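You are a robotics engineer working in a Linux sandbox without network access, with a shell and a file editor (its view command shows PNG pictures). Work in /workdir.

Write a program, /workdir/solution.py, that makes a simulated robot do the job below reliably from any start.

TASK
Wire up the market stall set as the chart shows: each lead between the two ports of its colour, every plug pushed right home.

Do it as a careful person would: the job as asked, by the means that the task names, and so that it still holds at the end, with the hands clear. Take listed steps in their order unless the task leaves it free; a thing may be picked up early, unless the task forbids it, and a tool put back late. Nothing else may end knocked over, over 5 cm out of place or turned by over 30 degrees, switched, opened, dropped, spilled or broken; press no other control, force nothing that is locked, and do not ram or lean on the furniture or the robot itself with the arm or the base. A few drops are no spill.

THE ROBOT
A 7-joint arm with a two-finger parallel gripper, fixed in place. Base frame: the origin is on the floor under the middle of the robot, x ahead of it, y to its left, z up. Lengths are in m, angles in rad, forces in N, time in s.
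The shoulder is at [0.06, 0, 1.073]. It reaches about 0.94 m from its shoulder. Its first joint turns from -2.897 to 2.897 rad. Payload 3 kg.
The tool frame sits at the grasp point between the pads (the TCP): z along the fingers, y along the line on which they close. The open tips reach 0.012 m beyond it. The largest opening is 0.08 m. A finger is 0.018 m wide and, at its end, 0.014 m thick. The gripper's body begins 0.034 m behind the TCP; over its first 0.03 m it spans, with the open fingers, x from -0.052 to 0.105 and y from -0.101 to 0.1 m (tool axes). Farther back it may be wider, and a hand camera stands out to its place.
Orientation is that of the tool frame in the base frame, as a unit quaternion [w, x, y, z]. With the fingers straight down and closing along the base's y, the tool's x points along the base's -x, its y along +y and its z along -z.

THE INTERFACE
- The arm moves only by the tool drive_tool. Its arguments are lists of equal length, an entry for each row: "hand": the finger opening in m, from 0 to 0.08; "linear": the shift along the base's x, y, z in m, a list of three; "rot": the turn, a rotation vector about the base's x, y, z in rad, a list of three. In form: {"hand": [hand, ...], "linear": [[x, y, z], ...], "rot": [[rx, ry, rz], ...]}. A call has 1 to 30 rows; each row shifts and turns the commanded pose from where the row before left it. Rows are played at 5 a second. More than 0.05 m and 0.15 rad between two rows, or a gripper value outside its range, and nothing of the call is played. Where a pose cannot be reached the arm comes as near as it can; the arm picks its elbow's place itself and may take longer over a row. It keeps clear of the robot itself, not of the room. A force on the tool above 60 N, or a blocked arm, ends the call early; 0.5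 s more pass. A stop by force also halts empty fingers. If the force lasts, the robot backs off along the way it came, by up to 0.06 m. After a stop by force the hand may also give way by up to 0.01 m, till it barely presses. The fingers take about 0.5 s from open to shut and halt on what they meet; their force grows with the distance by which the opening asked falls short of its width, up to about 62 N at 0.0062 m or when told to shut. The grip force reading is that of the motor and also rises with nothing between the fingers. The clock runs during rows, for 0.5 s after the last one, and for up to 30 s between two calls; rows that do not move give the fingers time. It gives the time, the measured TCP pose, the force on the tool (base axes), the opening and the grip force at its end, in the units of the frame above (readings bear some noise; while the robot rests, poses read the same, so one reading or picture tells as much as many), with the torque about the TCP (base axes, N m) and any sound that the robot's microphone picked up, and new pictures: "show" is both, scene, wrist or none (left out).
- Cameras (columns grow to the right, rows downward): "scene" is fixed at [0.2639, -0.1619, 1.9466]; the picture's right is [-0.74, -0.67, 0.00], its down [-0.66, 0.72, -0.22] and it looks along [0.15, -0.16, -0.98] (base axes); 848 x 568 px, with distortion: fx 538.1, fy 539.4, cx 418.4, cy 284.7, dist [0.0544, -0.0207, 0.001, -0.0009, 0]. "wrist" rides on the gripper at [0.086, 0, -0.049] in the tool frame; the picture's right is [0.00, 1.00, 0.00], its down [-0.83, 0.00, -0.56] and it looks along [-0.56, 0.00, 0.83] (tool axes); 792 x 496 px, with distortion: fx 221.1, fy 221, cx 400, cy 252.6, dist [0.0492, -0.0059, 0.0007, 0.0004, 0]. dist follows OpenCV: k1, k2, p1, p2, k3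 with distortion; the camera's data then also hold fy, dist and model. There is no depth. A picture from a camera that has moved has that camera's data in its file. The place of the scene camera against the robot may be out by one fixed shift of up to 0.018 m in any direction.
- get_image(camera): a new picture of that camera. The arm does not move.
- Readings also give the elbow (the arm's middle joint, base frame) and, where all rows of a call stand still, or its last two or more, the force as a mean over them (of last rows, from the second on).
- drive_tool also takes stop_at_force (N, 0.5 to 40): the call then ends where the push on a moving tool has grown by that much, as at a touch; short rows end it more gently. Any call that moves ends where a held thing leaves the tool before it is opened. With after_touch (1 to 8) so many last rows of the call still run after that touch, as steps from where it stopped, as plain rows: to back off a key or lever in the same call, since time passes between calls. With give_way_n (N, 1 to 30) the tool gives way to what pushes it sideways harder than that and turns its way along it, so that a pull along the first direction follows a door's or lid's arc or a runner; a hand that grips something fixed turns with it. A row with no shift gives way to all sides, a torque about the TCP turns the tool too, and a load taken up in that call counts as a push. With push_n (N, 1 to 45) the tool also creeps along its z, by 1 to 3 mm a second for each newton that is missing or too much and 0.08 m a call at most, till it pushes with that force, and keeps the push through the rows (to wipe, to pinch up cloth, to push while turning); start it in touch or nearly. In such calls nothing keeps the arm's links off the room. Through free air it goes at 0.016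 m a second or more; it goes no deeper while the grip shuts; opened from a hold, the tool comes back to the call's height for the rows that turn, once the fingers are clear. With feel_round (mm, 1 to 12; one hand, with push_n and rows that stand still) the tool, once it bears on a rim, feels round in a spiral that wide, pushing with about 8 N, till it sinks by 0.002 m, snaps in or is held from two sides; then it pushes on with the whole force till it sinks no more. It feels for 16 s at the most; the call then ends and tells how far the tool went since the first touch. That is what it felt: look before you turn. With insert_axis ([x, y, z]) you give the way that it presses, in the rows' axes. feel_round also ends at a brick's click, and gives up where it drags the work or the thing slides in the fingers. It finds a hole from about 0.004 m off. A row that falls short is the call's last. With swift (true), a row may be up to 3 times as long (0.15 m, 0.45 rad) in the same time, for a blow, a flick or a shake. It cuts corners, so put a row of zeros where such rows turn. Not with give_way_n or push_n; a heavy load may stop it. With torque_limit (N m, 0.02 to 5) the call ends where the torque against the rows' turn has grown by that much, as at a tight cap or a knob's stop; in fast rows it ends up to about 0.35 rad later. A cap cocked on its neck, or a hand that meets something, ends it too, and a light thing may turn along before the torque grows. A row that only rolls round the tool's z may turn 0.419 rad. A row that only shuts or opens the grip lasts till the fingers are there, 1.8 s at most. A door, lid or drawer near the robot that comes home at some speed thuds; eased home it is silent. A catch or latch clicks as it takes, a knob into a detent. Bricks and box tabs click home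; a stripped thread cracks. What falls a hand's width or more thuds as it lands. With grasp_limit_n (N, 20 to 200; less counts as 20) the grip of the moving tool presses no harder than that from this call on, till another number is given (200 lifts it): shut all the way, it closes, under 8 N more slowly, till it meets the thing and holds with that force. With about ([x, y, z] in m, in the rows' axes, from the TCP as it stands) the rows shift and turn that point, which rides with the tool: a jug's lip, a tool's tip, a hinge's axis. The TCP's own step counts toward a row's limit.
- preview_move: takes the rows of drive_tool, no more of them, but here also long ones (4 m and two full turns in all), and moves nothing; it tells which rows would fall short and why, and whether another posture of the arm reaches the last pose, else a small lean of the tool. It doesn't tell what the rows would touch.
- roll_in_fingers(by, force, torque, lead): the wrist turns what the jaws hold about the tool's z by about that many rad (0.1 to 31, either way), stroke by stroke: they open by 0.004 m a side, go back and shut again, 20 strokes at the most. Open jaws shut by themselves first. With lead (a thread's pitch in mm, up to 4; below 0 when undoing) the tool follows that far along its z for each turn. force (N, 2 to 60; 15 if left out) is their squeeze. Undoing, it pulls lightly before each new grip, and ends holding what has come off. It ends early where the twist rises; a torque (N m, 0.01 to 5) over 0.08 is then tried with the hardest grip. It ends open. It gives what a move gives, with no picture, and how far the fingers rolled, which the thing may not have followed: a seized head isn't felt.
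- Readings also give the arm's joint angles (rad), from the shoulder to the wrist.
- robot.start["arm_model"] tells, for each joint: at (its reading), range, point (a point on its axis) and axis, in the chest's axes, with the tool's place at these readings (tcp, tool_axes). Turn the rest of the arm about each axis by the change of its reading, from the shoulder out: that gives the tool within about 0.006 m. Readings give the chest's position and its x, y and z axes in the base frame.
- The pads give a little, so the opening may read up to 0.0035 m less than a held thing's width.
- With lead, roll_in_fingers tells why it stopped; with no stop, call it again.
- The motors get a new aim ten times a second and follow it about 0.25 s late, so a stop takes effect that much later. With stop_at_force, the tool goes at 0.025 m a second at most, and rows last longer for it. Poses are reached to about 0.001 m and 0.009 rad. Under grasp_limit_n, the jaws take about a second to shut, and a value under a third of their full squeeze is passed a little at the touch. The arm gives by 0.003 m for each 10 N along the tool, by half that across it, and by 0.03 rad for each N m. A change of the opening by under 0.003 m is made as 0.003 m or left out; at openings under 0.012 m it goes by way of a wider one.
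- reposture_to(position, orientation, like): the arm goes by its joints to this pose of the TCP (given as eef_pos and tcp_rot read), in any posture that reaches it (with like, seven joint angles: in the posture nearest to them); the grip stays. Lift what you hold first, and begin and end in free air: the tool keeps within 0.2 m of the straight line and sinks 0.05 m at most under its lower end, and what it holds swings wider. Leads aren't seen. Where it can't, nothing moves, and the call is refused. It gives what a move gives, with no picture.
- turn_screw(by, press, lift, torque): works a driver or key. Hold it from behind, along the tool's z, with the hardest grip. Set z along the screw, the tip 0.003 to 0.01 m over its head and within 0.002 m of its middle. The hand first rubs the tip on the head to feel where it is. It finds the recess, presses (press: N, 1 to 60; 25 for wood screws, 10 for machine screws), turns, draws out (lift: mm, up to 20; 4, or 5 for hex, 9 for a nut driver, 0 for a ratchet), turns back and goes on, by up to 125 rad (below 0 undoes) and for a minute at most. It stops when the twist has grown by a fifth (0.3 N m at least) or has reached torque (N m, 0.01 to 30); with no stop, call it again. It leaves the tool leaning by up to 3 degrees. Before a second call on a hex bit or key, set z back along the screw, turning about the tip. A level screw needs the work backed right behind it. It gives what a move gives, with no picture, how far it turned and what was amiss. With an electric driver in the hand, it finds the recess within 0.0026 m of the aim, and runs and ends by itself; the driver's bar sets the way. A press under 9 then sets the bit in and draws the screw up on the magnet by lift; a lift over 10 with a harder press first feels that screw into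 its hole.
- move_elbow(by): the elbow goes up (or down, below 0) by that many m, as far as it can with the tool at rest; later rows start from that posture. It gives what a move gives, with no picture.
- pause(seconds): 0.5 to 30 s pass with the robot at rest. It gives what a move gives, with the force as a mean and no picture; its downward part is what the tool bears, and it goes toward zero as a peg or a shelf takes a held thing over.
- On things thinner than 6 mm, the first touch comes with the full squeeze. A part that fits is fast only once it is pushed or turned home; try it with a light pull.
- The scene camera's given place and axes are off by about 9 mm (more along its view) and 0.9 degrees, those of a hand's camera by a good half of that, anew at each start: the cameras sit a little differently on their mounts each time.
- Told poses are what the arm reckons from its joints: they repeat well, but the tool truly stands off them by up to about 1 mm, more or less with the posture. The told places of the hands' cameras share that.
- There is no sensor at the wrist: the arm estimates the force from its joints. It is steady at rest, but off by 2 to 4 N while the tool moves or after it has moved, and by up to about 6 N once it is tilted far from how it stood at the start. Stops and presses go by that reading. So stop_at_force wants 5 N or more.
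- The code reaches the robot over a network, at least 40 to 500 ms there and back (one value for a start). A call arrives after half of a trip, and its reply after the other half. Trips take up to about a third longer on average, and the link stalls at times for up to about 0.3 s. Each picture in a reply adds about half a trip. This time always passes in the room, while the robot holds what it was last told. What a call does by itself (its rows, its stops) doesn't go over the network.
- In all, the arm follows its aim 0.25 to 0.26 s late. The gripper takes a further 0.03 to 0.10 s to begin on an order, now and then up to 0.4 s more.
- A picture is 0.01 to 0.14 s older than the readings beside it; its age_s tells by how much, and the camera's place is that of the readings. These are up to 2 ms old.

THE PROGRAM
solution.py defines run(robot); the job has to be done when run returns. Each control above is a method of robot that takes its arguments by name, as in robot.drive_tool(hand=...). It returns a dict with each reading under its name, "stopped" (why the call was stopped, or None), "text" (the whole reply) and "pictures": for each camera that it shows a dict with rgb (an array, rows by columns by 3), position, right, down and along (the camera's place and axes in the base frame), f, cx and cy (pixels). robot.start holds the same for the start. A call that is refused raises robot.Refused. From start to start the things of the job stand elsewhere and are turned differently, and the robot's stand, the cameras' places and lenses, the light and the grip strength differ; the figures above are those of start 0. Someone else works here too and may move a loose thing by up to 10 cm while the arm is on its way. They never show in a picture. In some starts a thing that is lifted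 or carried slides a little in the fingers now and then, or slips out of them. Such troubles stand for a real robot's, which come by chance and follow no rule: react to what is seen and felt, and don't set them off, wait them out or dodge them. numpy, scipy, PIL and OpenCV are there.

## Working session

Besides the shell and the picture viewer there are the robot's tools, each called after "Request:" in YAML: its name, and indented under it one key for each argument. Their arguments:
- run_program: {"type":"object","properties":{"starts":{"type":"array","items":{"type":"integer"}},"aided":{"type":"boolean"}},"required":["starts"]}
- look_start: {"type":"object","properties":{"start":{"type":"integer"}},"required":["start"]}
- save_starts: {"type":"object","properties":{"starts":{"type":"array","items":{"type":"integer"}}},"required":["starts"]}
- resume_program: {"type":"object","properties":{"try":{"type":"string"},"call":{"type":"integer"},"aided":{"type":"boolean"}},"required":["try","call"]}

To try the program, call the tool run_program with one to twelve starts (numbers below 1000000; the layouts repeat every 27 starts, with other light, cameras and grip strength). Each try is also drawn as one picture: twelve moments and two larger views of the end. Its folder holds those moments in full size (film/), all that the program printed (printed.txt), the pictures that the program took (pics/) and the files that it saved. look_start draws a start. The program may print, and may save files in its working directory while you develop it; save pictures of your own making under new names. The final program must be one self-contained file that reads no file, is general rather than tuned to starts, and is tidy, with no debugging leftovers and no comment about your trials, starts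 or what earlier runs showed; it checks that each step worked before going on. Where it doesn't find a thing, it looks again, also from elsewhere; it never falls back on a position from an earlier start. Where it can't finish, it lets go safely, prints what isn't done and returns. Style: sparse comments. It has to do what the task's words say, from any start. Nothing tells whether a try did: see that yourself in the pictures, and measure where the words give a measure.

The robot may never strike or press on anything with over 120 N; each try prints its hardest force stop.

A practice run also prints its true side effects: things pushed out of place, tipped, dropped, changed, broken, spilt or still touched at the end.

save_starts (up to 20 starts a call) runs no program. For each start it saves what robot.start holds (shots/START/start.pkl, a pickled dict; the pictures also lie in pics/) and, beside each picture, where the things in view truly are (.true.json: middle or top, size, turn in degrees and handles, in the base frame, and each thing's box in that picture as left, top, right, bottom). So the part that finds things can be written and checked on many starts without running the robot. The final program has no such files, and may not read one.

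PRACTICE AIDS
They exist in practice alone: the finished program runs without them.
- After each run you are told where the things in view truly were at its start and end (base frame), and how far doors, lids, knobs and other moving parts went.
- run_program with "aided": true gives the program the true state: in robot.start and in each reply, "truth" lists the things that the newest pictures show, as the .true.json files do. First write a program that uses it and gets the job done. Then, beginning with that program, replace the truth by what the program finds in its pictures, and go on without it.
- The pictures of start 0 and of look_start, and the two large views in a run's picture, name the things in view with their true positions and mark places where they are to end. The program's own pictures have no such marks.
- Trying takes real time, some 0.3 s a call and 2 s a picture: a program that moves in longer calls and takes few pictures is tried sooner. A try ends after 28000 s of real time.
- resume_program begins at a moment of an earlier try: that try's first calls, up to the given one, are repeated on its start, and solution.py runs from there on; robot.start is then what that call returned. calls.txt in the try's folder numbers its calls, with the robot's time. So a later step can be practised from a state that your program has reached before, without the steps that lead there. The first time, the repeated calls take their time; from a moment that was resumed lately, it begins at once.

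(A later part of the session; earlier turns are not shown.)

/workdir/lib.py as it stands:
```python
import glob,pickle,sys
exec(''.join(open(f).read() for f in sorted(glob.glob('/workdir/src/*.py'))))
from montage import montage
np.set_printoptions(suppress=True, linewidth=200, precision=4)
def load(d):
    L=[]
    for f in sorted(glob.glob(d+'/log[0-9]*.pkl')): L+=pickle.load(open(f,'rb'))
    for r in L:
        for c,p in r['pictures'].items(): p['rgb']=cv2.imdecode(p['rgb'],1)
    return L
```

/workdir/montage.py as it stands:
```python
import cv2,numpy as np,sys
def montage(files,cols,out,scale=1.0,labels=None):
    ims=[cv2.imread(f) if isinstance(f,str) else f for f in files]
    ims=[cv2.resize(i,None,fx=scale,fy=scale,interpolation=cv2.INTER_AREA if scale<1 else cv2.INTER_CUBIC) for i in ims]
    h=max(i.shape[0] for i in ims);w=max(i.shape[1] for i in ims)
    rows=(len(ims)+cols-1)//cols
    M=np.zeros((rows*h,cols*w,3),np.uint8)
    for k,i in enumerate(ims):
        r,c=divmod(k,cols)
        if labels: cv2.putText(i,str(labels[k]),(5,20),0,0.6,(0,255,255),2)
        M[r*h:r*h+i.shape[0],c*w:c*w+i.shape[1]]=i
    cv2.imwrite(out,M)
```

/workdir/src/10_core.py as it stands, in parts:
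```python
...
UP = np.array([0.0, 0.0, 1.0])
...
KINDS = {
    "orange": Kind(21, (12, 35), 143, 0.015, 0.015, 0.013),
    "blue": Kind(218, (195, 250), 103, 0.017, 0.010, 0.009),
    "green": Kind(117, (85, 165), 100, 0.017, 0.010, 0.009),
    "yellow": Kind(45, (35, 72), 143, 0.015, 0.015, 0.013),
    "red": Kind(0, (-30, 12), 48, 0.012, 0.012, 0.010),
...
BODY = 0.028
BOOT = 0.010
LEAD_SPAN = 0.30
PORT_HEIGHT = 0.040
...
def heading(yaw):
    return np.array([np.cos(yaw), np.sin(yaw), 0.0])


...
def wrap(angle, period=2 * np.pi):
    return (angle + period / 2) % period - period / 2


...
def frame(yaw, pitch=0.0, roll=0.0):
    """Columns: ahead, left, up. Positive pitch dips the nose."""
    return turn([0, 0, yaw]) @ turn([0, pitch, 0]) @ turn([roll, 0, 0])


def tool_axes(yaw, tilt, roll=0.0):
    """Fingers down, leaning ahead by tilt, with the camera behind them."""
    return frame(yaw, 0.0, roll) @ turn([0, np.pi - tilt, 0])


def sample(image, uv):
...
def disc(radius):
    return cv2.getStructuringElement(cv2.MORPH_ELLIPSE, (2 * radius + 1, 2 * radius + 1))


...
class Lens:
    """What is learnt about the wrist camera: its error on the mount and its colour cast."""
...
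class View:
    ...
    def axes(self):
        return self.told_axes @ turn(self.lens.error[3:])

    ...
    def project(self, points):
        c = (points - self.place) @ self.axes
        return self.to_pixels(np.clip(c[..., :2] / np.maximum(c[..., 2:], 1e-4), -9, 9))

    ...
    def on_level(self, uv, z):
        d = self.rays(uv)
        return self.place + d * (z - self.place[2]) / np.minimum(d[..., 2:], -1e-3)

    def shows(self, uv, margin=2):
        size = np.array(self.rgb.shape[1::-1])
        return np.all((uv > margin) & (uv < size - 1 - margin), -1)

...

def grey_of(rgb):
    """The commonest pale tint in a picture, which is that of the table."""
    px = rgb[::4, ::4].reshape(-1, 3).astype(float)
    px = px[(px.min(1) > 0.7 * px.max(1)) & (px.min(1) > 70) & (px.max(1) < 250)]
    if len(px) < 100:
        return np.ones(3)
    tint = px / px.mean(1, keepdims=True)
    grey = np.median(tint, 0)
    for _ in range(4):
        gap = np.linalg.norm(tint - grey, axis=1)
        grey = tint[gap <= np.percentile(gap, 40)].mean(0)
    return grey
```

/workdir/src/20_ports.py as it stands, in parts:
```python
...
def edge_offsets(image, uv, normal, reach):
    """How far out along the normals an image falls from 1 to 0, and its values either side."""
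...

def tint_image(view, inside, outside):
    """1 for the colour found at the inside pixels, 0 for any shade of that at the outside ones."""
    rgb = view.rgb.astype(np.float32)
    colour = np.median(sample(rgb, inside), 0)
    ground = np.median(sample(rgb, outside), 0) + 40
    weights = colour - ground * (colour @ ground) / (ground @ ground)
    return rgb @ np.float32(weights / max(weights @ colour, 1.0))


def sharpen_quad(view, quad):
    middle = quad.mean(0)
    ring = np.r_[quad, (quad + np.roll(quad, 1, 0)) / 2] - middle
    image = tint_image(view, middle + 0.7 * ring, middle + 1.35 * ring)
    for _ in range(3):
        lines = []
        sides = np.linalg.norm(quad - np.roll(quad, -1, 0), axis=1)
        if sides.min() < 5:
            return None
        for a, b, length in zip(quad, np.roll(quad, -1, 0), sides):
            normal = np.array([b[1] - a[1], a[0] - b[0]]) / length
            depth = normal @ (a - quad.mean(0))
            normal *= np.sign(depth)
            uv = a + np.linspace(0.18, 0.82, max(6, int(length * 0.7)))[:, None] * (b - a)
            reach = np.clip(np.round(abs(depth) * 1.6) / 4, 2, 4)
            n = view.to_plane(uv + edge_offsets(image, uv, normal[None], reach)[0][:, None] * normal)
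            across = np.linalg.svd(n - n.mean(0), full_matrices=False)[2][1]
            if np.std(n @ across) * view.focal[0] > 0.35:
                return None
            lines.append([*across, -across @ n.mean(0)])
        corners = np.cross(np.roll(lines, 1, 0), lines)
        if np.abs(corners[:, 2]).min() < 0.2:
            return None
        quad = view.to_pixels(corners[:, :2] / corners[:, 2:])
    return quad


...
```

```bash
cd /workdir && grep -v '#' runs/017_start23/dbg.txt | cut -c1-330 | tr -s ' ' | sed 's/\. / /g'
```

```text
==== {'name': 'orange plug', 'centre': [0.59, 0.37, 0.74], 'size': [0.015, 0.015, 0.051], 'yaw': -104.0, 'tilt': 90, 'foot_top_z': [0.732, 0.747]}
width 0.0139
 [0, 0, 0, 0, 0] [-1.9 0.1 0.8]
 [ 3.9 -0.3 -0 ] [ 1 0 -1.] | [12.1 -0.2 -0.2] [-5 -1 -0.] snap | [13 -0.4 -0.2] [-19 -6 1.] |
 [0.8, 0, 0, 0, 0] [-1.6 1.2 -0.6]
 [ 3.7 -0.3 -0.1] [-0 -1 -2.] | [11.9 -0.2 -0.2] [-5 -3 -2.] snap | [13 -0.2 -0.3] [-19 -8 1.] |
 [-0.8, 0, 0, 0, 0] [-1.4 -0.8 0.4]
 [ 3.2 -0.5 -0.3] [ 1 2 -1.] | [12.4 -0.5 -0.1] [-4 1 -0.] snap | [12.9 -0.3 0.1] [-17 -2 0.] |
 [0, 0.8, 0, 0, 0] [-1.7 0.6 1.3]
 [ 3.5 -0.5 0.2] [-1 2 -3.] | [12.6 -0.1 -0.1] [-4 0 -3.] snap | [13 -0.1 -0.1] [-20 -5 -1.] |
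 [0, -0.8, 0, 0, 0] [-1.5 -0.2 -0.8]
 [ 3.8 -0 0.1] [0 1 1.] | [11.6 -0.3 -0.2] [-5 -3 2.] snap | [12.9 0 0.1] [-18 -8 6.] |
 [1.6, 0, 0, 0, 0] [-1.6 1.6 -0.4]
 [ 0.1 2.3 -0.1] [-9 -0 -2.] | [ 0 3.8 -0.7] [-34 -6 3.] | [ 0 4.8 -1.3] [-47 -10 6.] |
 [-1.6, 0, 0, 0, 0] [-2.1 -1.8 0.4]
 [ 3.9 -0.3 -0 ] [ 1 2 -1.] | [13.1 -0.5 -0 ] [-5 2 -0.] snap | [13.1 -0.4 -0 ] [-20 -4 2.] |
 [0, 1.6, 0, 0, 0] [-1.8 0.3 2 ]
 [ 3.4 -0.3 0.2] [-0 1 -3.] | [12.2 -0.2 0.2] [-5 -1 -4.] snap | [13 -0.1 -0.1] [-18 -8 -1.] |
 [0, -1.6, 0, 0, 0] [-1.8 0.1 -1.2]
 [ 4.1 -0.3 0.1] [-1 1 2.] | [12.3 0 0.1] [-6 -2 2.] snap | [13.1 -0.1 -0.2] [-20 -8 5.] |
 [0, 0, 4, 0, 0] [-2.1 -0.4 0.1]
 [ 4.5 -0.1 0.3] [-1 2 -1.] | [9.5 0.1 0 ] [-13 -5 1.] | [10.7 -0 -0.2] [-25 -7 3.] |
 out [ 1 2 -4.] stopped in row 9: the force on the tool passed its limit at 68 N (the readings are from after the stop); the commanded pose is now the measured one 0.0139
==== {'name': 'blue plug', 'centre': [0.65, 0.181, 0.737], 'size': [0.017, 0.01, 0.047], 'yaw': -90.0, 'tilt': 90, 'foot_top_z': [0.732, 0.742]}
width 0.0156
 [0, 0, 0, 0, 0] [-2.6 -0.4 1 ]
 [ 3.3 -0.7 -0.3] [-2 -2 0.] | [ 8.1 -0.8 -0 ] [-3 -2 -0.] snap | [ 9.6 0.3 -0.4] [-16 -4 2.] |
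 [0.8, 0, 0, 0, 0] [-2.2 1 0.1]
 [3.6 0.4 0.6] [-0 1 0.] | [8.3 0.2 0.6] [-4 1 -0.] | [10 0.3 0.4] [-15 -1 2.] snap |
 [-0.8, 0, 0, 0, 0] [-3.1 -0.6 0.8]
 [3.8 0.1 0.9] [-3 1 3.] | [8.6 0.2 0.8] [-3 1 3.] snap | [10.2 0.2 0.8] [-15 -1 6.] |
 [0, 0.8, 0, 0, 0] [-2.3 0.1 0.6]
 [ 3.6 -0.1 0.8] [ 0 3 -1.] | [8 0.2 0.6] [-4 2 1.] | [10 0.2 0.8] [-15 -1 2.] snap |
 [0, -0.8, 0, 0, 0] [-1.5 -0.3 -0.7]
 [3.8 0.7 0.1] [-1 0 -0.] | [7.5 0.6 0.3] [-5 2 -0.] | [10.3 0.7 0.3] [-15 -1 1.] snap |
 [1.6, 0, 0, 0, 0] [-2.3 1.8 0.5]
 [4.1 0.8 0.1] [-1 0 -0.] | [8.4 0.9 0.1] [-6 -1 0.] | [10.9 1.5 0.2] [-13 -1 1.] snap |
 [-1.6, 0, 0, 0, 0] [-2.1 -2.1 0 ]
 [ 2 -1.3 0.4] [-5 -0 -0.] | [ 3.5 0.5 -0.3] [-15 0 2.] | [10.7 0.9 -0.3] [-10 2 -1.] |
 [0, 1.6, 0, 0, 0] [-2.2 0 1.9]
 [3.6 0.1 2.1] [ 1 1 -1.] | [9.8 0 1.8] [ 0 0 -0.] | [11.5 1.7 1.2] [-11 -0 -0.] |
 [0, -1.6, 0, 0, 0] [-2 0.5 -1.2]
 [ 4.2 -0.6 -1.3] [0 0 0.] | [ 9.8 -0.5 -1.9] [ 0 1 -1.] | [11.9 0.6 -2.2] [-10 1 -2.] |
 [0, 0, 4, 0, 0] [-3.1 0.2 0.3]
 [4.4 0.2 0.1] [-1 0 -2.] | [10.2 0.2 0.4] [-1 1 -1.] | [11.9 1.4 -0.4] [-11 -1 1.] |
 [0, 0, 0, 4, 0] [-1.5 -0.2 0.7]
 [ 4.1 -0 0.1] [ 1 1 -2.] | [10.4 0.4 0.4] [-1 1 -1.] | [12 1 0.1] [-10 -2 0.] |
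 [0, 0, 0, -4, 0] [-2 -0 0.2]
 [3.9 0.5 0.1] [-1 1 -2.] | [10.2 0.2 -0.3] [-0 0 -2.] | [12.2 1.5 -0.4] [-7 -0 1.] |
 [0, 0, 0, 0, 6] [-1.8 0 0.1]
 [3.5 0.7 0.7] [ 1 1 -2.] | [9.8 0 1.2] [-1 2 0.] | [12.4 0.9 0.1] [-8 0 0.] |
 [2, 2, 0, 0, 0, 1] [-2.3 1.8 2.3]
 feel [15.9 4.2 -1.3] [-7 1 -1.] None 0.0, 1.0]]
stops so far: 1, the hardest at 68 N
 [0, -3, 0, 0, 0, 1] [-1.2 0.4 -2.3]
 feel [17.8 2.7 -7.1] [-7 2 -1.] None 0.0, 1.0]]
stops so far: 1, the hardest at 68 N
==== {'name': 'red plug', 'centre': [0.493, -0.143, 0.738], 'size': [0.012, 0.012, 0.048], 'yaw': -75.0, 'tilt': 90, 'foot_top_z': [0.732, 0.744]}
width 0.0103
 [0, 0, 0, 0, 0] [-0.7 -0.5 0.8]
 [ 3.3 -0.1 -0.2] [-1 2 -1.] | [ 9.4 -0.2 -0.1] [-4 -0 0.] snap | [10 -0.3 -0.2] [-20 -0 3.] |
 [0.8, 0, 0, 0, 0] [-0.9 -0.1 0.7]
 [ 2.1 0.3 -0.2] [-3 -1 -2.] | [ 7.5 -0.2 -1.3] [-6 -0 -2.] | [ 9.7 -0.2 -1.2] [-18 -1 -1.] snap |
 [-0.8, 0, 0, 0, 0] [-1.4 -0.9 1.1]
 [ 3.6 -0.5 -1.2] [-1 2 -4.] | [ 9.3 -0.3 -1.2] [-4 2 -2.] snap | [ 9.7 -0.2 -1 ] [-21 2 -1.] |
 [0, 0.8, 0, 0, 0] [-1.4 -0.7 1.1]
 [ 2.3 -0.2 -0.2] [-3 0 -2.] | [ 8.6 -0.2 -1.1] [-3 1 -4.] snap | [ 9.7 -0.2 -0.9] [-18 2 0.] |
 [0, -0.8, 0, 0, 0] [-1.4 -0.5 -0.6]
 [ 3.6 -0.4 -1.2] [-2 1 -1.] | [ 9 -0.4 -1.2] [-7 -1 -1.] snap | [10 -0.2 -1 ] [-21 -0 2.] |
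 [1.6, 0, 0, 0, 0] [-1.1 1.4 0.7]
 [ 3.5 -0 -1 ] [ 0 -0 -4.] | [ 8.9 -0 -1.1] [-5 1 -2.] snap | [ 9.9 -0 -0.9] [-20 -1 -0.] |
 [-1.6, 0, 0, 0, 0] [-1.4 -2.3 0.5]
 [ 3.1 -0.6 -0.7] [-3 2 -2.] | [ 9.5 -0.3 -0.7] [-6 2 -2.] snap | [ 9.8 -0.2 -0.9] [-21 1 0.] |
 [0, 1.6, 0, 0, 0] [-1.2 -0.2 1.9]
 [ 1.6 -0.1 0.9] [-5 -0 -3.] | [ 9 -0.2 -0.8] [-6 1 -6.] snap | [10 -0.2 -0.8] [-19 -0 -2.] |
 [0, -1.6, 0, 0, 0] [-1.5 -0.2 -1.4]
 [ 2.7 -0.3 -1.5] [-5 0 0.] | [ 8.7 -0.2 -0.6] [-7 2 1.] | [ 9.9 -0.1 -0.9] [-21 1 5.] snap |
 [0, 0, 4, 0, 0] [-1.9 0.1 0.7]
 [ 3.6 -0.2 -0.9] [-2 2 -2.] | [ 7 0.1 -0.9] [-12 1 -1.] | [ 9.7 0.1 -0.7] [-32 11 5.] snap |
 [0, 0, 0, 4, 0] [-1.8 -0.1 1.1]
 [ 3.1 0.1 -0.3] [-2 2 -1.] | [ 9.7 -0.2 -0.7] [-4 1 -0.] snap | [10.1 -0.1 -0.7] [-22 0 -0.] |
 [0, 0, 0, -4, 0] [-2 -0.4 1.1]
 [ 3.8 0.1 -0.4] [-4 1 -0.] | [ 6.3 -0.1 -0.8] [-17 1 1.] | [ 8.6 -0.1 -0.3] [-27 0 4.] |
 [0, 0, 0, 0, 6] [-0.9 0.2 0.2]
 [ 3.8 0.3 -0.5] [-2 2 -0.] | [ 9.4 0.1 -0.6] [-4 2 -2.] snap | [10.1 0.2 -0.5] [-19 0 3.] |
 [2, 2, 0, 0, 0, 1] [-1 2.3 2.1]
 feel [10.1 -0.2 -0.7] [-6 -0 -1.] snap 0]]
heard: snap
stops so far: 1, the hardest at 68 N
stopped in row 4: it sank and bears again, or is held from two sides; the commanded pose is now the measured one
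 [0, -3, 0, 0, 0, 1] [-1.8 -0.2 -2.8]
 feel [10.2 -0.1 -1 ] [-7 1 1.] snap 0.0, 1.0]]
heard: snap
stops so far: 1, the hardest at 68 N
stopped in row 4: it sank and bears again, or is held from two sides; the commanded pose is now the measured one
```

```bash
cd /workdir && python - <<'E'
from lib import *
np.set_printoptions(precision=1)
for d in sorted(glob.glob('runs/009*')+glob.glob('runs/010*'),key=lambda d:int(d.split('start')[1])):
    L=[]
    for f in sorted(glob.glob(d+'/log[0-9]*.pkl')): L+=pickle.load(open(f,'rb'))
    S=pickle.load(open(d+'/survey.pkl','rb'));P=S['ports']; yaw=np.median([p[2] for p in P]); F=frame(yaw); o=[p for p in P if p[0]=='yellow'][0][1]
    Q=np.array([r['joint angles'] for r in L])
    print(d.split('start')[1],'yaw',round(np.degrees(yaw)),'sh',np.round((np.array([.06,0,0])-o)@F*100)[:2],'f',round(L[1]['pictures']['wrist']['f']),cv2.imdecode(L[1]['pictures']['wrist']['rgb'],1).shape[:2],'max|q3|,|q5|',np.abs(Q[:,[2,4]]).max(0),'end',Q[-1],'short',[i for i,r in enumerate(L) if 'out of reach' in r['text']], 'r',round(np.hypot(P[0][1][0]-.06,P[0][1][1]),2))
E
```

```text
1 yaw -31 sh [-56. -18.] f 221 (496, 792) max|q3|,|q5| [1.6 2.4] end [ 1.3  1.3 -1.4  1.5  1.3  1.4  0.4] short [] r 0.82
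2 yaw -6 sh [-69. -11.] f 221 (496, 792) max|q3|,|q5| [1.  2.3] end [ 0.1  0.9  0.8  1.3 -0.7  1.1  1.1] short [] r 0.85
3 yaw -14 sh [-57. -13.] f 221 (496, 792) max|q3|,|q5| [1.6 2.5] end [ 1.6  1.4 -1.5  1.6  1.4  1.5  0.3] short [] r 0.8
4 yaw -7 sh [-62. -16.] f 221 (496, 792) max|q3|,|q5| [2.6 2.3] end [ 1.2 -1.4 -1.7  2.2 -1.6  1.   0.2] short [14, 15] r 0.88
5 yaw -9 sh [-66. -13.] f 221 (496, 792) max|q3|,|q5| [1.1 2.6] end [ 0.5  0.5 -1.   2.2  0.6  0.7 -0.8] short [] r 0.87
6 yaw -9 sh [-61. -16.] f 221 (496, 792) max|q3|,|q5| [2.6 2.3] end [ 1.1 -1.4 -1.5  2.2 -1.3  1.6  0.2] short [14] r 0.86
7 yaw -35 sh [-65. -22.] f 221 (496, 792) max|q3|,|q5| [0.9 1.3] end [ 0.3  1.3 -0.1  0.5  0.1  1.4  0.9] short [22] r 0.88
8 yaw -6 sh [-63. -16.] f 221 (496, 792) max|q3|,|q5| [2.4 2.3] end [ 1.3 -1.4 -1.5  2.1 -1.3  1.7  0. ] short [17, 19] r 0.87
9 yaw 0 sh [-61. -11.] f 221 (496, 792) max|q3|,|q5| [2.6 2.4] end [ 1.3 -1.4 -1.5  2.1 -1.3  1.6  0.1] short [14] r 0.8
10 yaw -8 sh [-58. -11.] f 221 (496, 792) max|q3|,|q5| [1.5 0.9] end [ 1.   1.3 -0.7  0.5  0.5  1.8  1.3] short [13, 22] r 0.81
12 yaw 11 sh [-57. -17.] f 221 (496, 792) max|q3|,|q5| [2.5 2.4] end [ 1.3 -1.5 -1.7  2.3 -1.4  1.1 -0.3] short [12, 14, 15] r 0.8
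13 yaw -4 sh [-58. -19.] f 221 (496, 792) max|q3|,|q5| [2.9 2.2] end [ 1.2 -1.4 -1.5  2.2 -1.2  1.7  0. ] short [6, 14] r 0.86
14 yaw 34 sh [-66. -16.] f 221 (496, 792) max|q3|,|q5| [1.1 2.6] end [ 1.4  0.4 -1.1  2.3  0.5  0.7 -0.7] short [] r 0.85
15 yaw -49 sh [-65. -15.] f 221 (496, 792) max|q3|,|q5| [1.  2.2] end [-0.4  0.8  0.6  1.4 -0.5  1.1  1.1] short [] r 0.88
16 yaw 5 sh [-71. -12.] f 221 (496, 792) max|q3|,|q5| [0.9 1. ] end [ 0.3  0.4 -0.6  2.1  0.3  0.8 -0.6] short [] r 0.88
17 yaw 1 sh [-62. -19.] f 221 (496, 792) max|q3|,|q5| [1.6 2.3] end [ 1.6  1.3 -1.3  1.2  1.2  1.4  0.5] short [] r 0.88
18 yaw 3 sh [-60. -19.] f 221 (496, 792) max|q3|,|q5| [2.8 2.2] end [ 1.4 -1.4 -1.5  2.  -1.2  1.8 -0.2] short [6, 14] r 0.87
19 yaw -15 sh [-56. -16.] f 221 (496, 792) max|q3|,|q5| [2.9 2.2] end [ 0.9 -1.4 -1.5  2.3 -1.3  1.6  0.3] short [6] r 0.82
20 yaw 4 sh [-66. -13.] f 221 (496, 792) max|q3|,|q5| [1.  2.6] end [ 0.7  0.4 -1.   2.2  0.6  0.7 -0.8] short [] r 0.87
21 yaw -11 sh [-61. -15.] f 221 (496, 792) max|q3|,|q5| [2.9 2.2] end [ 1.1 -1.4 -1.6  2.2 -1.3  1.5  0.2] short [6] r 0.84
22 yaw 50 sh [-63.   9.] f 221 (496, 792) max|q3|,|q5| [2.4 2.2] end [ 2.4 -1.5 -1.8  1.3 -1.1  1.2 -0.9] short [12, 14, 15] r 0.73
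24 yaw -11 sh [-65. -17.] f 221 (496, 792) max|q3|,|q5| [1.2 2.6] end [ 0.7  0.4 -1.1  2.3  0.5  0.7 -0.7] short [] r 0.88
25 yaw -47 sh [-64. -14.] f 221 (496, 792) max|q3|,|q5| [1.6 2.3] end [ 0.8  1.4 -1.4  1.4  1.3  1.5  0.3] short [] r 0.83
26 yaw 44 sh [-67.  -4.] f 221 (496, 792) max|q3|,|q5| [0.8 1.1] end [ 0.9  0.7  0.7  1.7 -0.5  0.9  1. ] short [] r 0.8
```

```bash
cd /workdir && cat > src/35_plugs.py <<'E'
CORNERS = np.array(list(itertools.product((-0.5, 0.5), repeat=3)))


class Plug:
    """A plug's body: its middle, and its yaw, pitch and roll."""

    def __init__(self, colour, place, angles):
        self.colour, self.kind = colour, KINDS[colour]
        self.place, self.angles = np.array(place, float), np.array(angles, float)
        self.yaw, self.axes = self.angles[0], frame(*angles)
        self.size = np.array([BODY, self.kind.width, self.kind.height])
        self.match = 0.0

    def at(self, along):
        """The point of the axis that lies so far ahead of the body's rear end."""
        return self.place + np.multiply.outer(np.subtract(along, BODY / 2), self.axes[:, 0])

    def corners(self, grown=0.0):
        return self.place + (CORNERS * (self.size + 2 * grown)) @ self.axes.T

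    def tail(self, grown=0.0):
        return self.at(-0.008) + (CORNERS * (np.array([0.016, 0.005, 0.004]) + 2 * grown)) @ self.axes.T


def fill_hull(image, points, value):
    cv2.fillConvexPoly(image, cv2.convexHull(np.int32(np.round(points * 16))), value, shift=4)


def outline(view, plug):
    """Points of the body's silhouette, as weights on its corners, and the outward normals there."""
    uv = view.project(plug.corners())
    hull = cv2.convexHull(np.float32(uv), returnPoints=False).ravel()
    weights, normals = [], []
    for a, b in zip(hull, np.roll(hull, -1)):
        length = np.linalg.norm(uv[b] - uv[a])
        normal = np.array([uv[b, 1] - uv[a, 1], uv[a, 0] - uv[b, 0]]) / max(length, 1e-6)
        for share in np.linspace(0.12, 0.88, min(int(0.75 * length), 40)):
            weights.append((1 - share) * np.eye(8)[a] + share * np.eye(8)[b])
            normals.append(normal * np.sign(normal @ (uv[a] - uv.mean(0))))
    weights, normals = np.reshape(weights, (-1, 8)), np.reshape(normals, (-1, 2))
    tail = cv2.convexHull(np.float32(view.project(plug.tail(0.0012))))
    clear = np.array([cv2.pointPolygonTest(tail, tuple(p), False) < 0 for p in weights @ uv + 1.5 * normals], bool)
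    clear &= view.shows(weights @ uv, 4)
    return weights[clear], normals[clear]


def fit_plug(plug, views, slack=(0.01, 0.01, 0.003, 0.3, 0.1, 0.1)):
    """Fits the body's silhouette to the views; slack is the doubt in its place (own axes) and angles."""
    def posed(x):
        return Plug(plug.colour, plug.place + plug.axes @ x[:3], plug.angles + x[3:6])

    def misfit(x):
        corners = posed(x).corners(x[6] - BEVEL)
        return np.concatenate([((view.project(w @ corners) - uv) * n).sum(1) for view, w, n, uv in edges])

    x, scale = np.zeros(7), np.r_[slack, 0.0002]
    tints = [view.tint(plug.colour, view.project(plug.corners())) for view in views]
    for reach in (4, 3, 2.5, 2.5):
        edges, count, now = [], 0, posed(x)
        for view, tint in zip(views, tints):
            weights, normals = outline(view, now)
            uv = view.project(weights @ now.corners(x[6] - BEVEL))
            offset, inner, outer = edge_offsets(tint, uv, normals, reach)
            good = (inner > 0.25) & (np.abs(outer) < 0.35 * inner)
            edges.append((view, weights[good], normals[good], (uv + offset[:, None] * normals)[good]))
            count += len(uv)
        x = least_squares(lambda x: np.r_[misfit(x), np.tile(x / scale, 9) / 3], x, x_scale=scale,
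                          loss="soft_l1", f_scale=0.4, max_nfev=6).x
    fitted = posed(x)
    fitted.match = (np.abs(misfit(x)) < 0.8).sum() / max(count, 20)
    fitted.grown = x[6]  #DBG
    return fitted


def spot_plugs(view, ground):
    """The plugs that lie on a grid of table points 1 mm apart."""
    uv = view.project(ground + 0.006 * UP)
    masks = {colour: sample(np.float32(view.mask(kind.hues, 0.33)), uv) for colour, kind in KINDS.items()}
    bare = 1 - sum(masks.values())
    across = np.column_stack([ground[0, 1] - ground[0, 0], ground[1, 0] - ground[0, 0]]) * 1e6
    plugs = []
    for colour, mask in masks.items():
        bulk = cv2.GaussianBlur(mask, (0, 0), 5) * (cv2.blur(mask, (61, 61)) < 0.5)
        for _ in range(5):
            _, peak, _, cell = cv2.minMaxLoc(bulk)
            if peak < 0.5:
                break
            cv2.circle(bulk, cell, 22, 0, -1)
            own, empty = (cv2.getRectSubPix(image, (91, 91), cell) for image in (mask, bare))
            place = ground[cell[::-1]] + KINDS[colour].height / 2 * UP
            guesses = []
            for yaw in np.arange(24) * np.pi / 12:
                plug = Plug(colour, place, [yaw, 0, 0])
                shape = np.zeros((71, 71), np.float32)
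                for part in (plug.corners(), plug.tail()):
                    rays = part - view.place
                    flat = view.place + rays * (ground[0, 0, 2] + 0.006 - view.place[2]) / rays[:, 2:]
                    fill_hull(shape, (flat - place) @ across + 35, 1)
                score = (cv2.matchTemplate(own - empty, shape, cv2.TM_CCORR)
                         - cv2.matchTemplate(own, cv2.dilate(shape, disc(5)) - shape, cv2.TM_CCORR)) / shape.sum()
                _, best, _, shift = cv2.minMaxLoc(score)
                guesses.append((best, yaw, shift))
            score, yaw, shift = max(guesses)
            if score > 0.45:
                plug = fit_plug(Plug(colour, place + across @ np.subtract(shift, 10) * 1e-6, [yaw, 0, 0]), [view],
                                (0.01, 0.01, 0.0005, 0.3, 0.02, 0.02))
                plug.score = score  #DBG
                if plug.match > 0.3:
                    plugs.append(plug)
    plugs.sort(key=lambda plug: -plug.match)
    return [p for i, p in enumerate(plugs) if all(np.linalg.norm(p.place - q.place) > 0.011 for q in plugs[:i])]


E
python - <<'E'
s=open('/workdir/src/10_core.py').read()
s=s.replace('''

def grey_of(rgb):''','''
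    def tint(self, colour, around):
        """1 for the colour as it looks among the given pixels, 0 for any shade of grey."""
        low, high = np.maximum(around.min(0), 0).astype(int), np.maximum(around.max(0), 0).astype(int) + 1
        part = np.s_[low[1]:high[1], low[0]:high[0]]
        pixels = self.rgb[part][self.mask(KINDS[colour].hues, 0.33)[part] > 0]
        if len(pixels) < 10:
            return np.zeros(self.rgb.shape[:2], np.float32)
        return contrast(self.rgb, np.median(pixels, 0), self.lens.white)


def contrast(rgb, colour, ground):
    weights = colour - ground * (colour @ ground) / (ground @ ground)
    return np.float32(rgb) @ np.float32(weights / max(weights @ colour, 1.0))


def grey_of(rgb):''').replace("BOOT = 0.010\n","BEVEL = 0.0003\n")
open('/workdir/src/10_core.py','w').write(s)
s=open('/workdir/src/20_ports.py').read()
a=s.index('def tint_image'); b=s.index('def sharpen_quad')
s=s[:a]+s[b:]
s=s.replace("    image = tint_image(view, middle + 0.7 * ring, middle + 1.35 * ring)\n","    colour, ground = (np.median(sample(view.rgb, middle + out * ring), 0) for out in (0.7, 1.35))\n    image = contrast(view.rgb, colour, ground + 40)\n")
open('/workdir/src/20_ports.py','w').write(s)
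E
cat > t9.py <<'E'
from lib import *
import time
E1=[];E2=[];t0=time.time();nv=0
for d in sorted(glob.glob('runs/009*')+glob.glob('runs/010*'),key=lambda d:int(d.split('start')[1])):
    L=load(d); S=pickle.load(open(d+'/survey.pkl','rb')); lens=Lens(); lens.error=S['error']; lens.white=S['white']
    P=S['ports']; yaw=np.median([p[2] for p in P]); F=frame(yaw); o=[p for p in P if p[0]=='yellow'][0][1]-0.04*UP
    T={}
    for r in L:
        for t in r.get('truth') or []:
            if 'plug' in t['name']: T[(t['name'],round(t['centre'][0],2),round(t['centre'][1],2))]=t
    TT=[]
    for t in T.values():
        c=t['name'].split()[0]; y=np.radians(t['yaw']+90); p=Plug(c,np.array(t['centre'])-heading(y)*(KINDS[c].nose-0.01)/2,[y,0,0]); p.t=t; p.seen=[]
        if all(np.linalg.norm(p.place-q.place)>0.004 for q in TT): TT.append(p)
    msg=[]
    for r in L[S['n']:]:
        v=View(r['pictures']['wrist'],lens); y0=(v.place-o)@F[:,1]; nv+=1
        X,Y=np.mgrid[-.33:-.012:.001,-.22:.22:.001]; G=o+np.stack([X,Y+y0,0*X],-1)@F.T
        for p in spot_plugs(v,G):
            t=min(TT,key=lambda t:np.linalg.norm(t.place-p.place)+(t.colour!=p.colour))
            if np.linalg.norm(t.place-p.place)>0.005 or abs(wrap(t.yaw-p.yaw))>0.2: msg.append('F:%s%s d%.0f a%.0f m%.2f s%.2f'%(p.colour,np.round((p.place-o)@F-[0,y0,0],2)[:2],np.linalg.norm(t.place-p.place)*1e3,np.degrees(wrap(t.yaw-p.yaw)),p.match,p.score))
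            else: t.seen.append((np.linalg.norm(p.place-v.place),p,v)); E1.append([*((p.place-t.place)@t.axes*1e3),np.degrees(wrap(t.yaw-p.yaw)),p.match,p.score,p.grown*1e3])
    for t in TT:
        if not t.seen: msg.append('MISS %s %s'%(t.colour,np.round((t.place-o)@F,2)[:2]))
        elif len(t.seen)>1:
            t.seen.sort(key=lambda s:s[0]); p=fit_plug(t.seen[0][1],[s[2] for s in t.seen[:2]])
            E2.append([*((p.place-t.place)@t.axes*1e3),np.degrees(wrap(t.yaw-p.yaw)),*np.degrees(p.angles[1:]),90-t.t['tilt'],p.match])
    if msg: print(d.split('start')[1],msg)
print((time.time()-t0)/nv)
for E in (E1,E2): print(len(E)); print(np.percentile(E,[1,10,50,90,99],axis=0).round(2))
E2=np.array(E2); print(E2[np.abs(E2[:,6])>2].round(1))
E
python t9.py
```

```text
2 ['F:orange[-0.12  0.23] d6 a54 m0.40 s0.58', 'F:orange[-0.    0.21] d109 a72 m0.55 s0.58', 'F:orange[-0.1   0.02] d1 a179 m0.89 s0.72', 'F:orange[-0.    0.04] d101 a-111 m0.55 s0.55']
3 ['F:yellow[-0.08  0.23] d1 a13 m0.84 s0.53']
4 ['MISS red [-0.23 -0.27]']
5 ['F:green[-0.07  0.23] d4 a12 m0.61 s0.58']
6 ['F:yellow[-0.07  0.22] d3 a41 m0.43 s0.57']
7 ['F:orange[-0.01  0.13] d172 a-153 m0.34 s0.57', 'F:orange[-0.01 -0.01] d163 a110 m0.55 s0.56']
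8 ['F:green[-0.16 -0.23] d2 a-22 m0.31 s0.51']
9 ['F:orange[0.   0.12] d119 a103 m0.84 s0.50']
12 ['F:orange[-0.1   0.22] d8 a66 m0.43 s0.69', 'F:orange[-0.11  0.22] d14 a-132 m0.37 s0.51', 'F:orange[-0.15  0.23] d47 a-8 m0.34 s0.49', 'F:red[-0.13  0.23] d16 a-139 m0.44 s0.49', 'MISS orange [-0.1   0.44]']
14 ['F:red[-0.14 -0.04] d15 a11 m0.58 s0.48']
16 ['F:green[-0.07  0.22] d1 a25 m0.45 s0.53']
19 ['F:blue[-0.08  0.23] d8 a77 m0.43 s0.55', 'F:yellow[-0.11  0.21] d1 a178 m0.91 s0.49']
21 ['F:orange[-0.11  0.22] d16 a-138 m0.31 s0.48']
22 ['F:orange[-0.17  0.23] d118 a-4 m0.34 s0.53', 'F:blue[-0.21  0.23] d73 a170 m0.42 s0.53']
25 ['F:blue[-0.06  0.23] d11 a93 m0.41 s0.58']
0.42412468128734165
622
[[-1.73 -1.31 -1.53 -2.38  0.87  0.51 -0.68]
 [-0.82 -0.45 -0.89 -1.21  0.98  0.58 -0.44]
 [-0.01  0.36 -0.07  0.02  1.    0.69 -0.27]
 [ 0.86  1.15  0.52  1.01  1.    0.79 -0.06]
 [ 1.46  1.87  1.67  2.03  1.    0.83  0.05]]
221
[[-1.93 -1.11 -0.85 -1.37 -0.72 -5.99  0.    0.94]
 [-1.17 -0.43 -0.44 -0.74  0.05 -2.54  0.    0.98]
 [-0.15  0.35  0.31  0.03  0.76  1.08  0.    0.99]
 [ 0.9   1.08  1.29  0.89  2.05  3.66  0.    1.  ]
 [ 1.47  1.55  2.59  1.78  2.99  6.58  2.    1.  ]]
[[-1.3 -1.1 -0.3 -0.3  1.9 -4.6  3.   1. ]]
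```

```bash
cd /workdir && python - <<'E'
from lib import *
ims=[]
for d,c,y in (('runs/010_start14','red',-.40),('runs/009_start12','orange',.44),('runs/009_start2','orange',.36),('runs/009_start5','blue',.09),('runs/009_start1','blue',.16),('runs/010_start24','blue',.16),('runs/010_start22','yellow',-.1),('runs/009_start4','orange',.36)):
    L=load(d); S=pickle.load(open(d+'/survey.pkl','rb')); lens=Lens(); lens.error=S['error']; lens.white=S['white']
    P=S['ports']; yaw=np.median([p[2] for p in P]); F=frame(yaw); o=[p for p in P if p[0]=='yellow'][0][1]-0.04*UP
    q=o+F@[-.14,y,0]
    v=min((View(r['pictures']['wrist'],lens) for r in L[S['n']:]),key=lambda v:np.linalg.norm(v.place-q))
    lab=np.zeros_like(v.rgb)
    for k,col in dict(orange=(255,128,0),blue=(0,0,255),green=(0,255,0),yellow=(255,255,0),red=(255,0,0)).items(): lab[v.mask(KINDS[k].hues,.33)>0]=col
    for im in (v.rgb,lab): ims.append(cv2.getRectSubPix(im,(190,130),tuple(v.project(q)))[::-1,::-1,::-1].copy())
montage(ims,4,'viz/a.png',2.0)
E
```

```text
(no output)
```

View /workdir/viz/a.png

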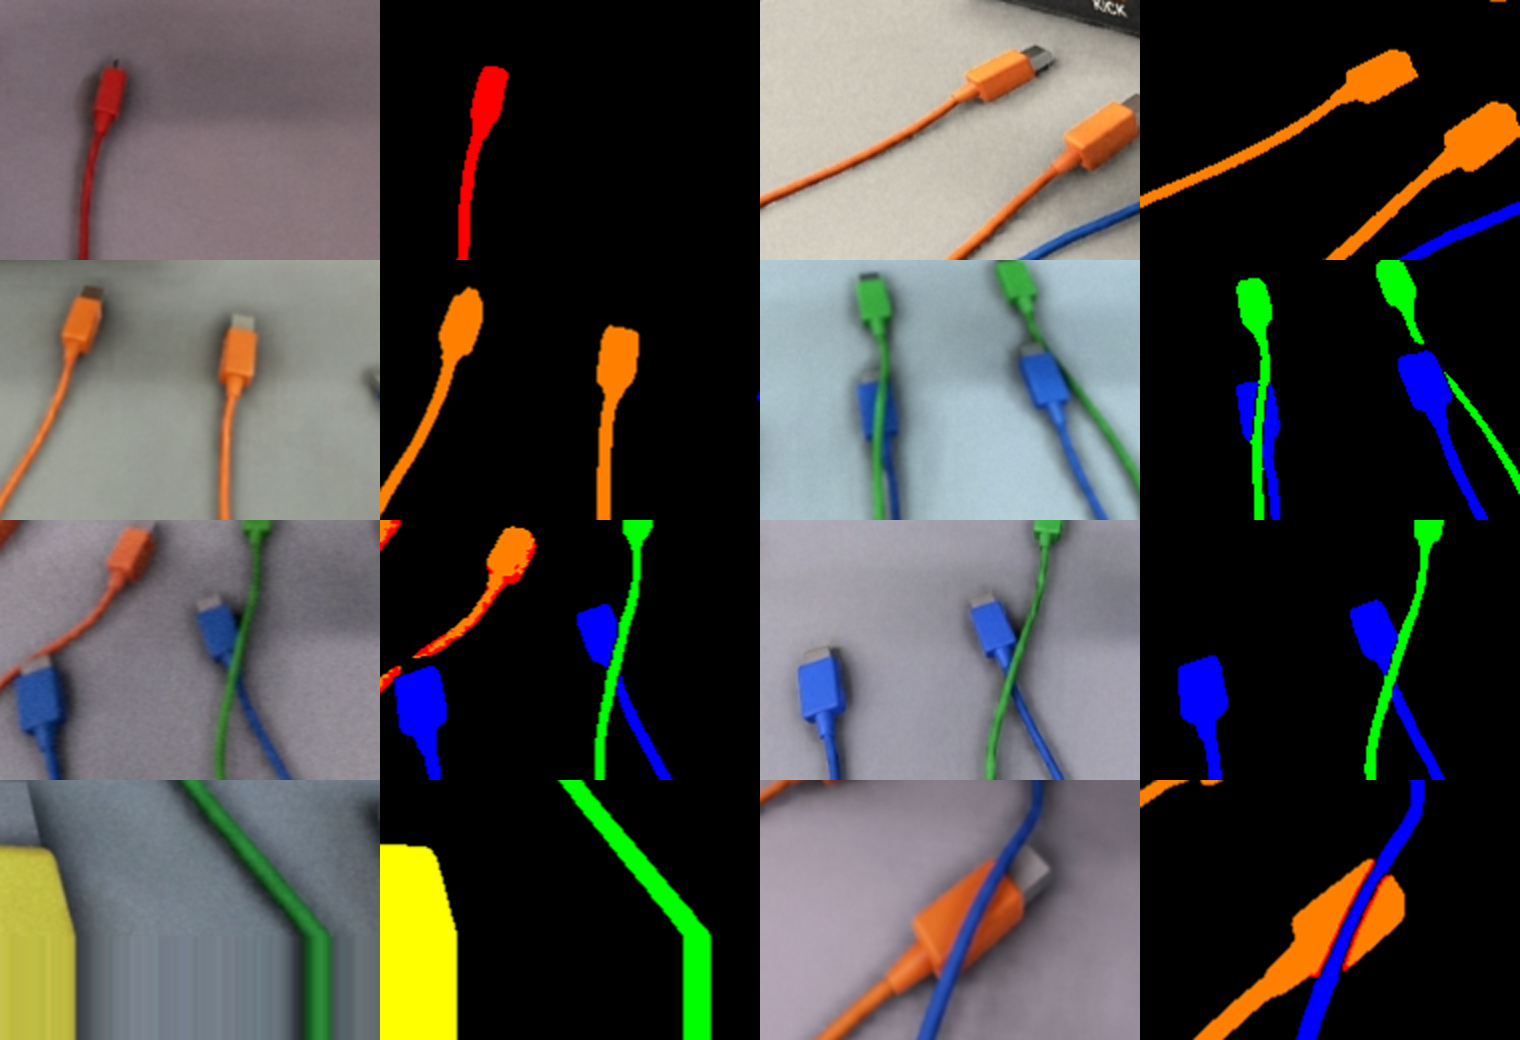

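```bash
cd /workdir && cat > t8.py <<'E'
from lib import *
S=pickle.load(open('runs/009_start7/survey.pkl','rb')); lens=Lens(); lens.error=S['error']; lens.white=S['white']
V=[View(r['pictures']['wrist'],lens) for d in ('runs/011_start7','runs/012_start7') for r in load(d)[1:] if 'wrist' in r['pictures']]
def sweep(V,o,R):
    G=[cv2.GaussianBlur(v.rgb.astype(np.float32).min(2),(0,0),1.5) for v in V]
    res=[]
    for x0 in np.arange(.19,.3,.003):
        for lean in np.radians(np.arange(0,46,2)):
            Z,Y=np.mgrid[.175:.26:.002,-.23:-.02:.002]; P=o+np.stack([x0+(Z-.2)*np.tan(lean),Y,Z],-1)@R.T
            I=[sample(g,v.project(P)) for g,v in zip(G,V)]; I=[i-cv2.GaussianBlur(i,(0,0),6) for i in I]; I=np.array([i.ravel()/(np.linalg.norm(i)+1e-6) for i in I])
            res.append((round(float((I@I.T).mean()),3),round(x0,3),round(np.degrees(lean))))
    print(sorted(res)[-4:])
o=S['ports'][-1][1]-.04*UP; R=frame(-0.6095)
sweep([V[i] for i in (0,1,9,10,11,12,13,16,17)],o,R)
def tri(obs):
    A=0;b=0
    for v,uv in obs:
        d=v.rays(np.array([791,495])-np.array(uv)/0.6); d/=np.linalg.norm(d); M=np.eye(3)-np.outer(d,d); A=A+M; b=b+M@v.place
    p=np.linalg.solve(A,b); return np.round((p-o)@R*1e3)
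print('post foot',(V[1].on_level(np.array([791,495])-np.array([648-475,149])/.6,o[2])-o)@R)
print('table edge',(V[0].on_level(np.array([791,495])-np.array([[340,210],[296,118]])/.6,o[2])-o)@R)
S=pickle.load(open('runs/009_start10/survey.pkl','rb')); lens=Lens(); lens.error=S['error']; lens.white=S['white']
V=[View(r['pictures']['wrist'],lens) for r in load('runs/014_start10')[0:] if 'wrist' in r['pictures']]+[View(r['pictures']['wrist'],lens) for r in load('runs/009_start10')[1:5]]
sweep(V,S['ports'][-2][1]-.04*UP,frame(np.median([p[2] for p in S['ports']])))
E
python t8.py
```

```text
[(0.385, np.float64(0.268), 22), (0.387, np.float64(0.268), 16), (0.39, np.float64(0.268), 18), (0.39, np.float64(0.268), 20)]
post foot [ 0.2984 -0.0013  0.    ]
table edge [[ 0.0512 -0.3821  0.    ]
 [ 0.4237 -0.3823  0.    ]]
[(0.213, np.float64(0.268), 16), (0.214, np.float64(0.268), 22), (0.216, np.float64(0.268), 18), (0.216, np.float64(0.268), 20)]
```

```bash
cd /workdir && python - <<'E'
from lib import *
def reach(p,A):
    c=(p-0.207*A[:,2]-[.06,0,1.073])@A; return np.hypot(c[2],np.hypot(c[0],c[1])-.088)
out=[]
for d in sorted(glob.glob('runs/009*')+glob.glob('runs/010*'),key=lambda d:int(d.split('start')[1])):
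    S=pickle.load(open(d+'/survey.pkl','rb'));c,p,y=S['ports'][0]
    out.append('%s:%.0f/%.0f'%(d.split('start')[1],1e3*reach(p+frame(y)@[-.024,0,.009],tool_axes(y,.56)),1e3*reach(p+frame(y)@[0,.045,.02],tool_axes(y,.8))))
print(*out)
for d,i in (('runs/009_start7',22),('runs/011_start7',3),('runs/009_start10',22)):
    r=load(d)[i]; w,x,y,z=r['tcp_rot']; print(reach(np.array(r['eef_pos']),Rotation.from_quat([x,y,z,w]).as_matrix()),r['joint angles'])
E
```

```text
1:656/688 2:678/708 3:636/669 4:705/734 5:705/737 6:700/733 7:716/749 8:715/751 9:633/666 10:633/661 12:646/683 13:697/731 14:689/722 15:716/749 16:705/732 17:721/754 18:717/754 19:667/702 20:704/735 21:677/711 22:555/579 24:717/750 25:655/683 26:627/655
0.7193211747615854 [0.333, 1.272, -0.063, 0.487, 0.059, 1.381, 0.911]
0.719005503395702 [-0.668, 1.189, -0.517, 0.464, 0.48, 1.541, -0.314]
0.7191827963532371 [1.038, 1.299, -0.703, 0.494, 0.501, 1.813, 1.337]
```

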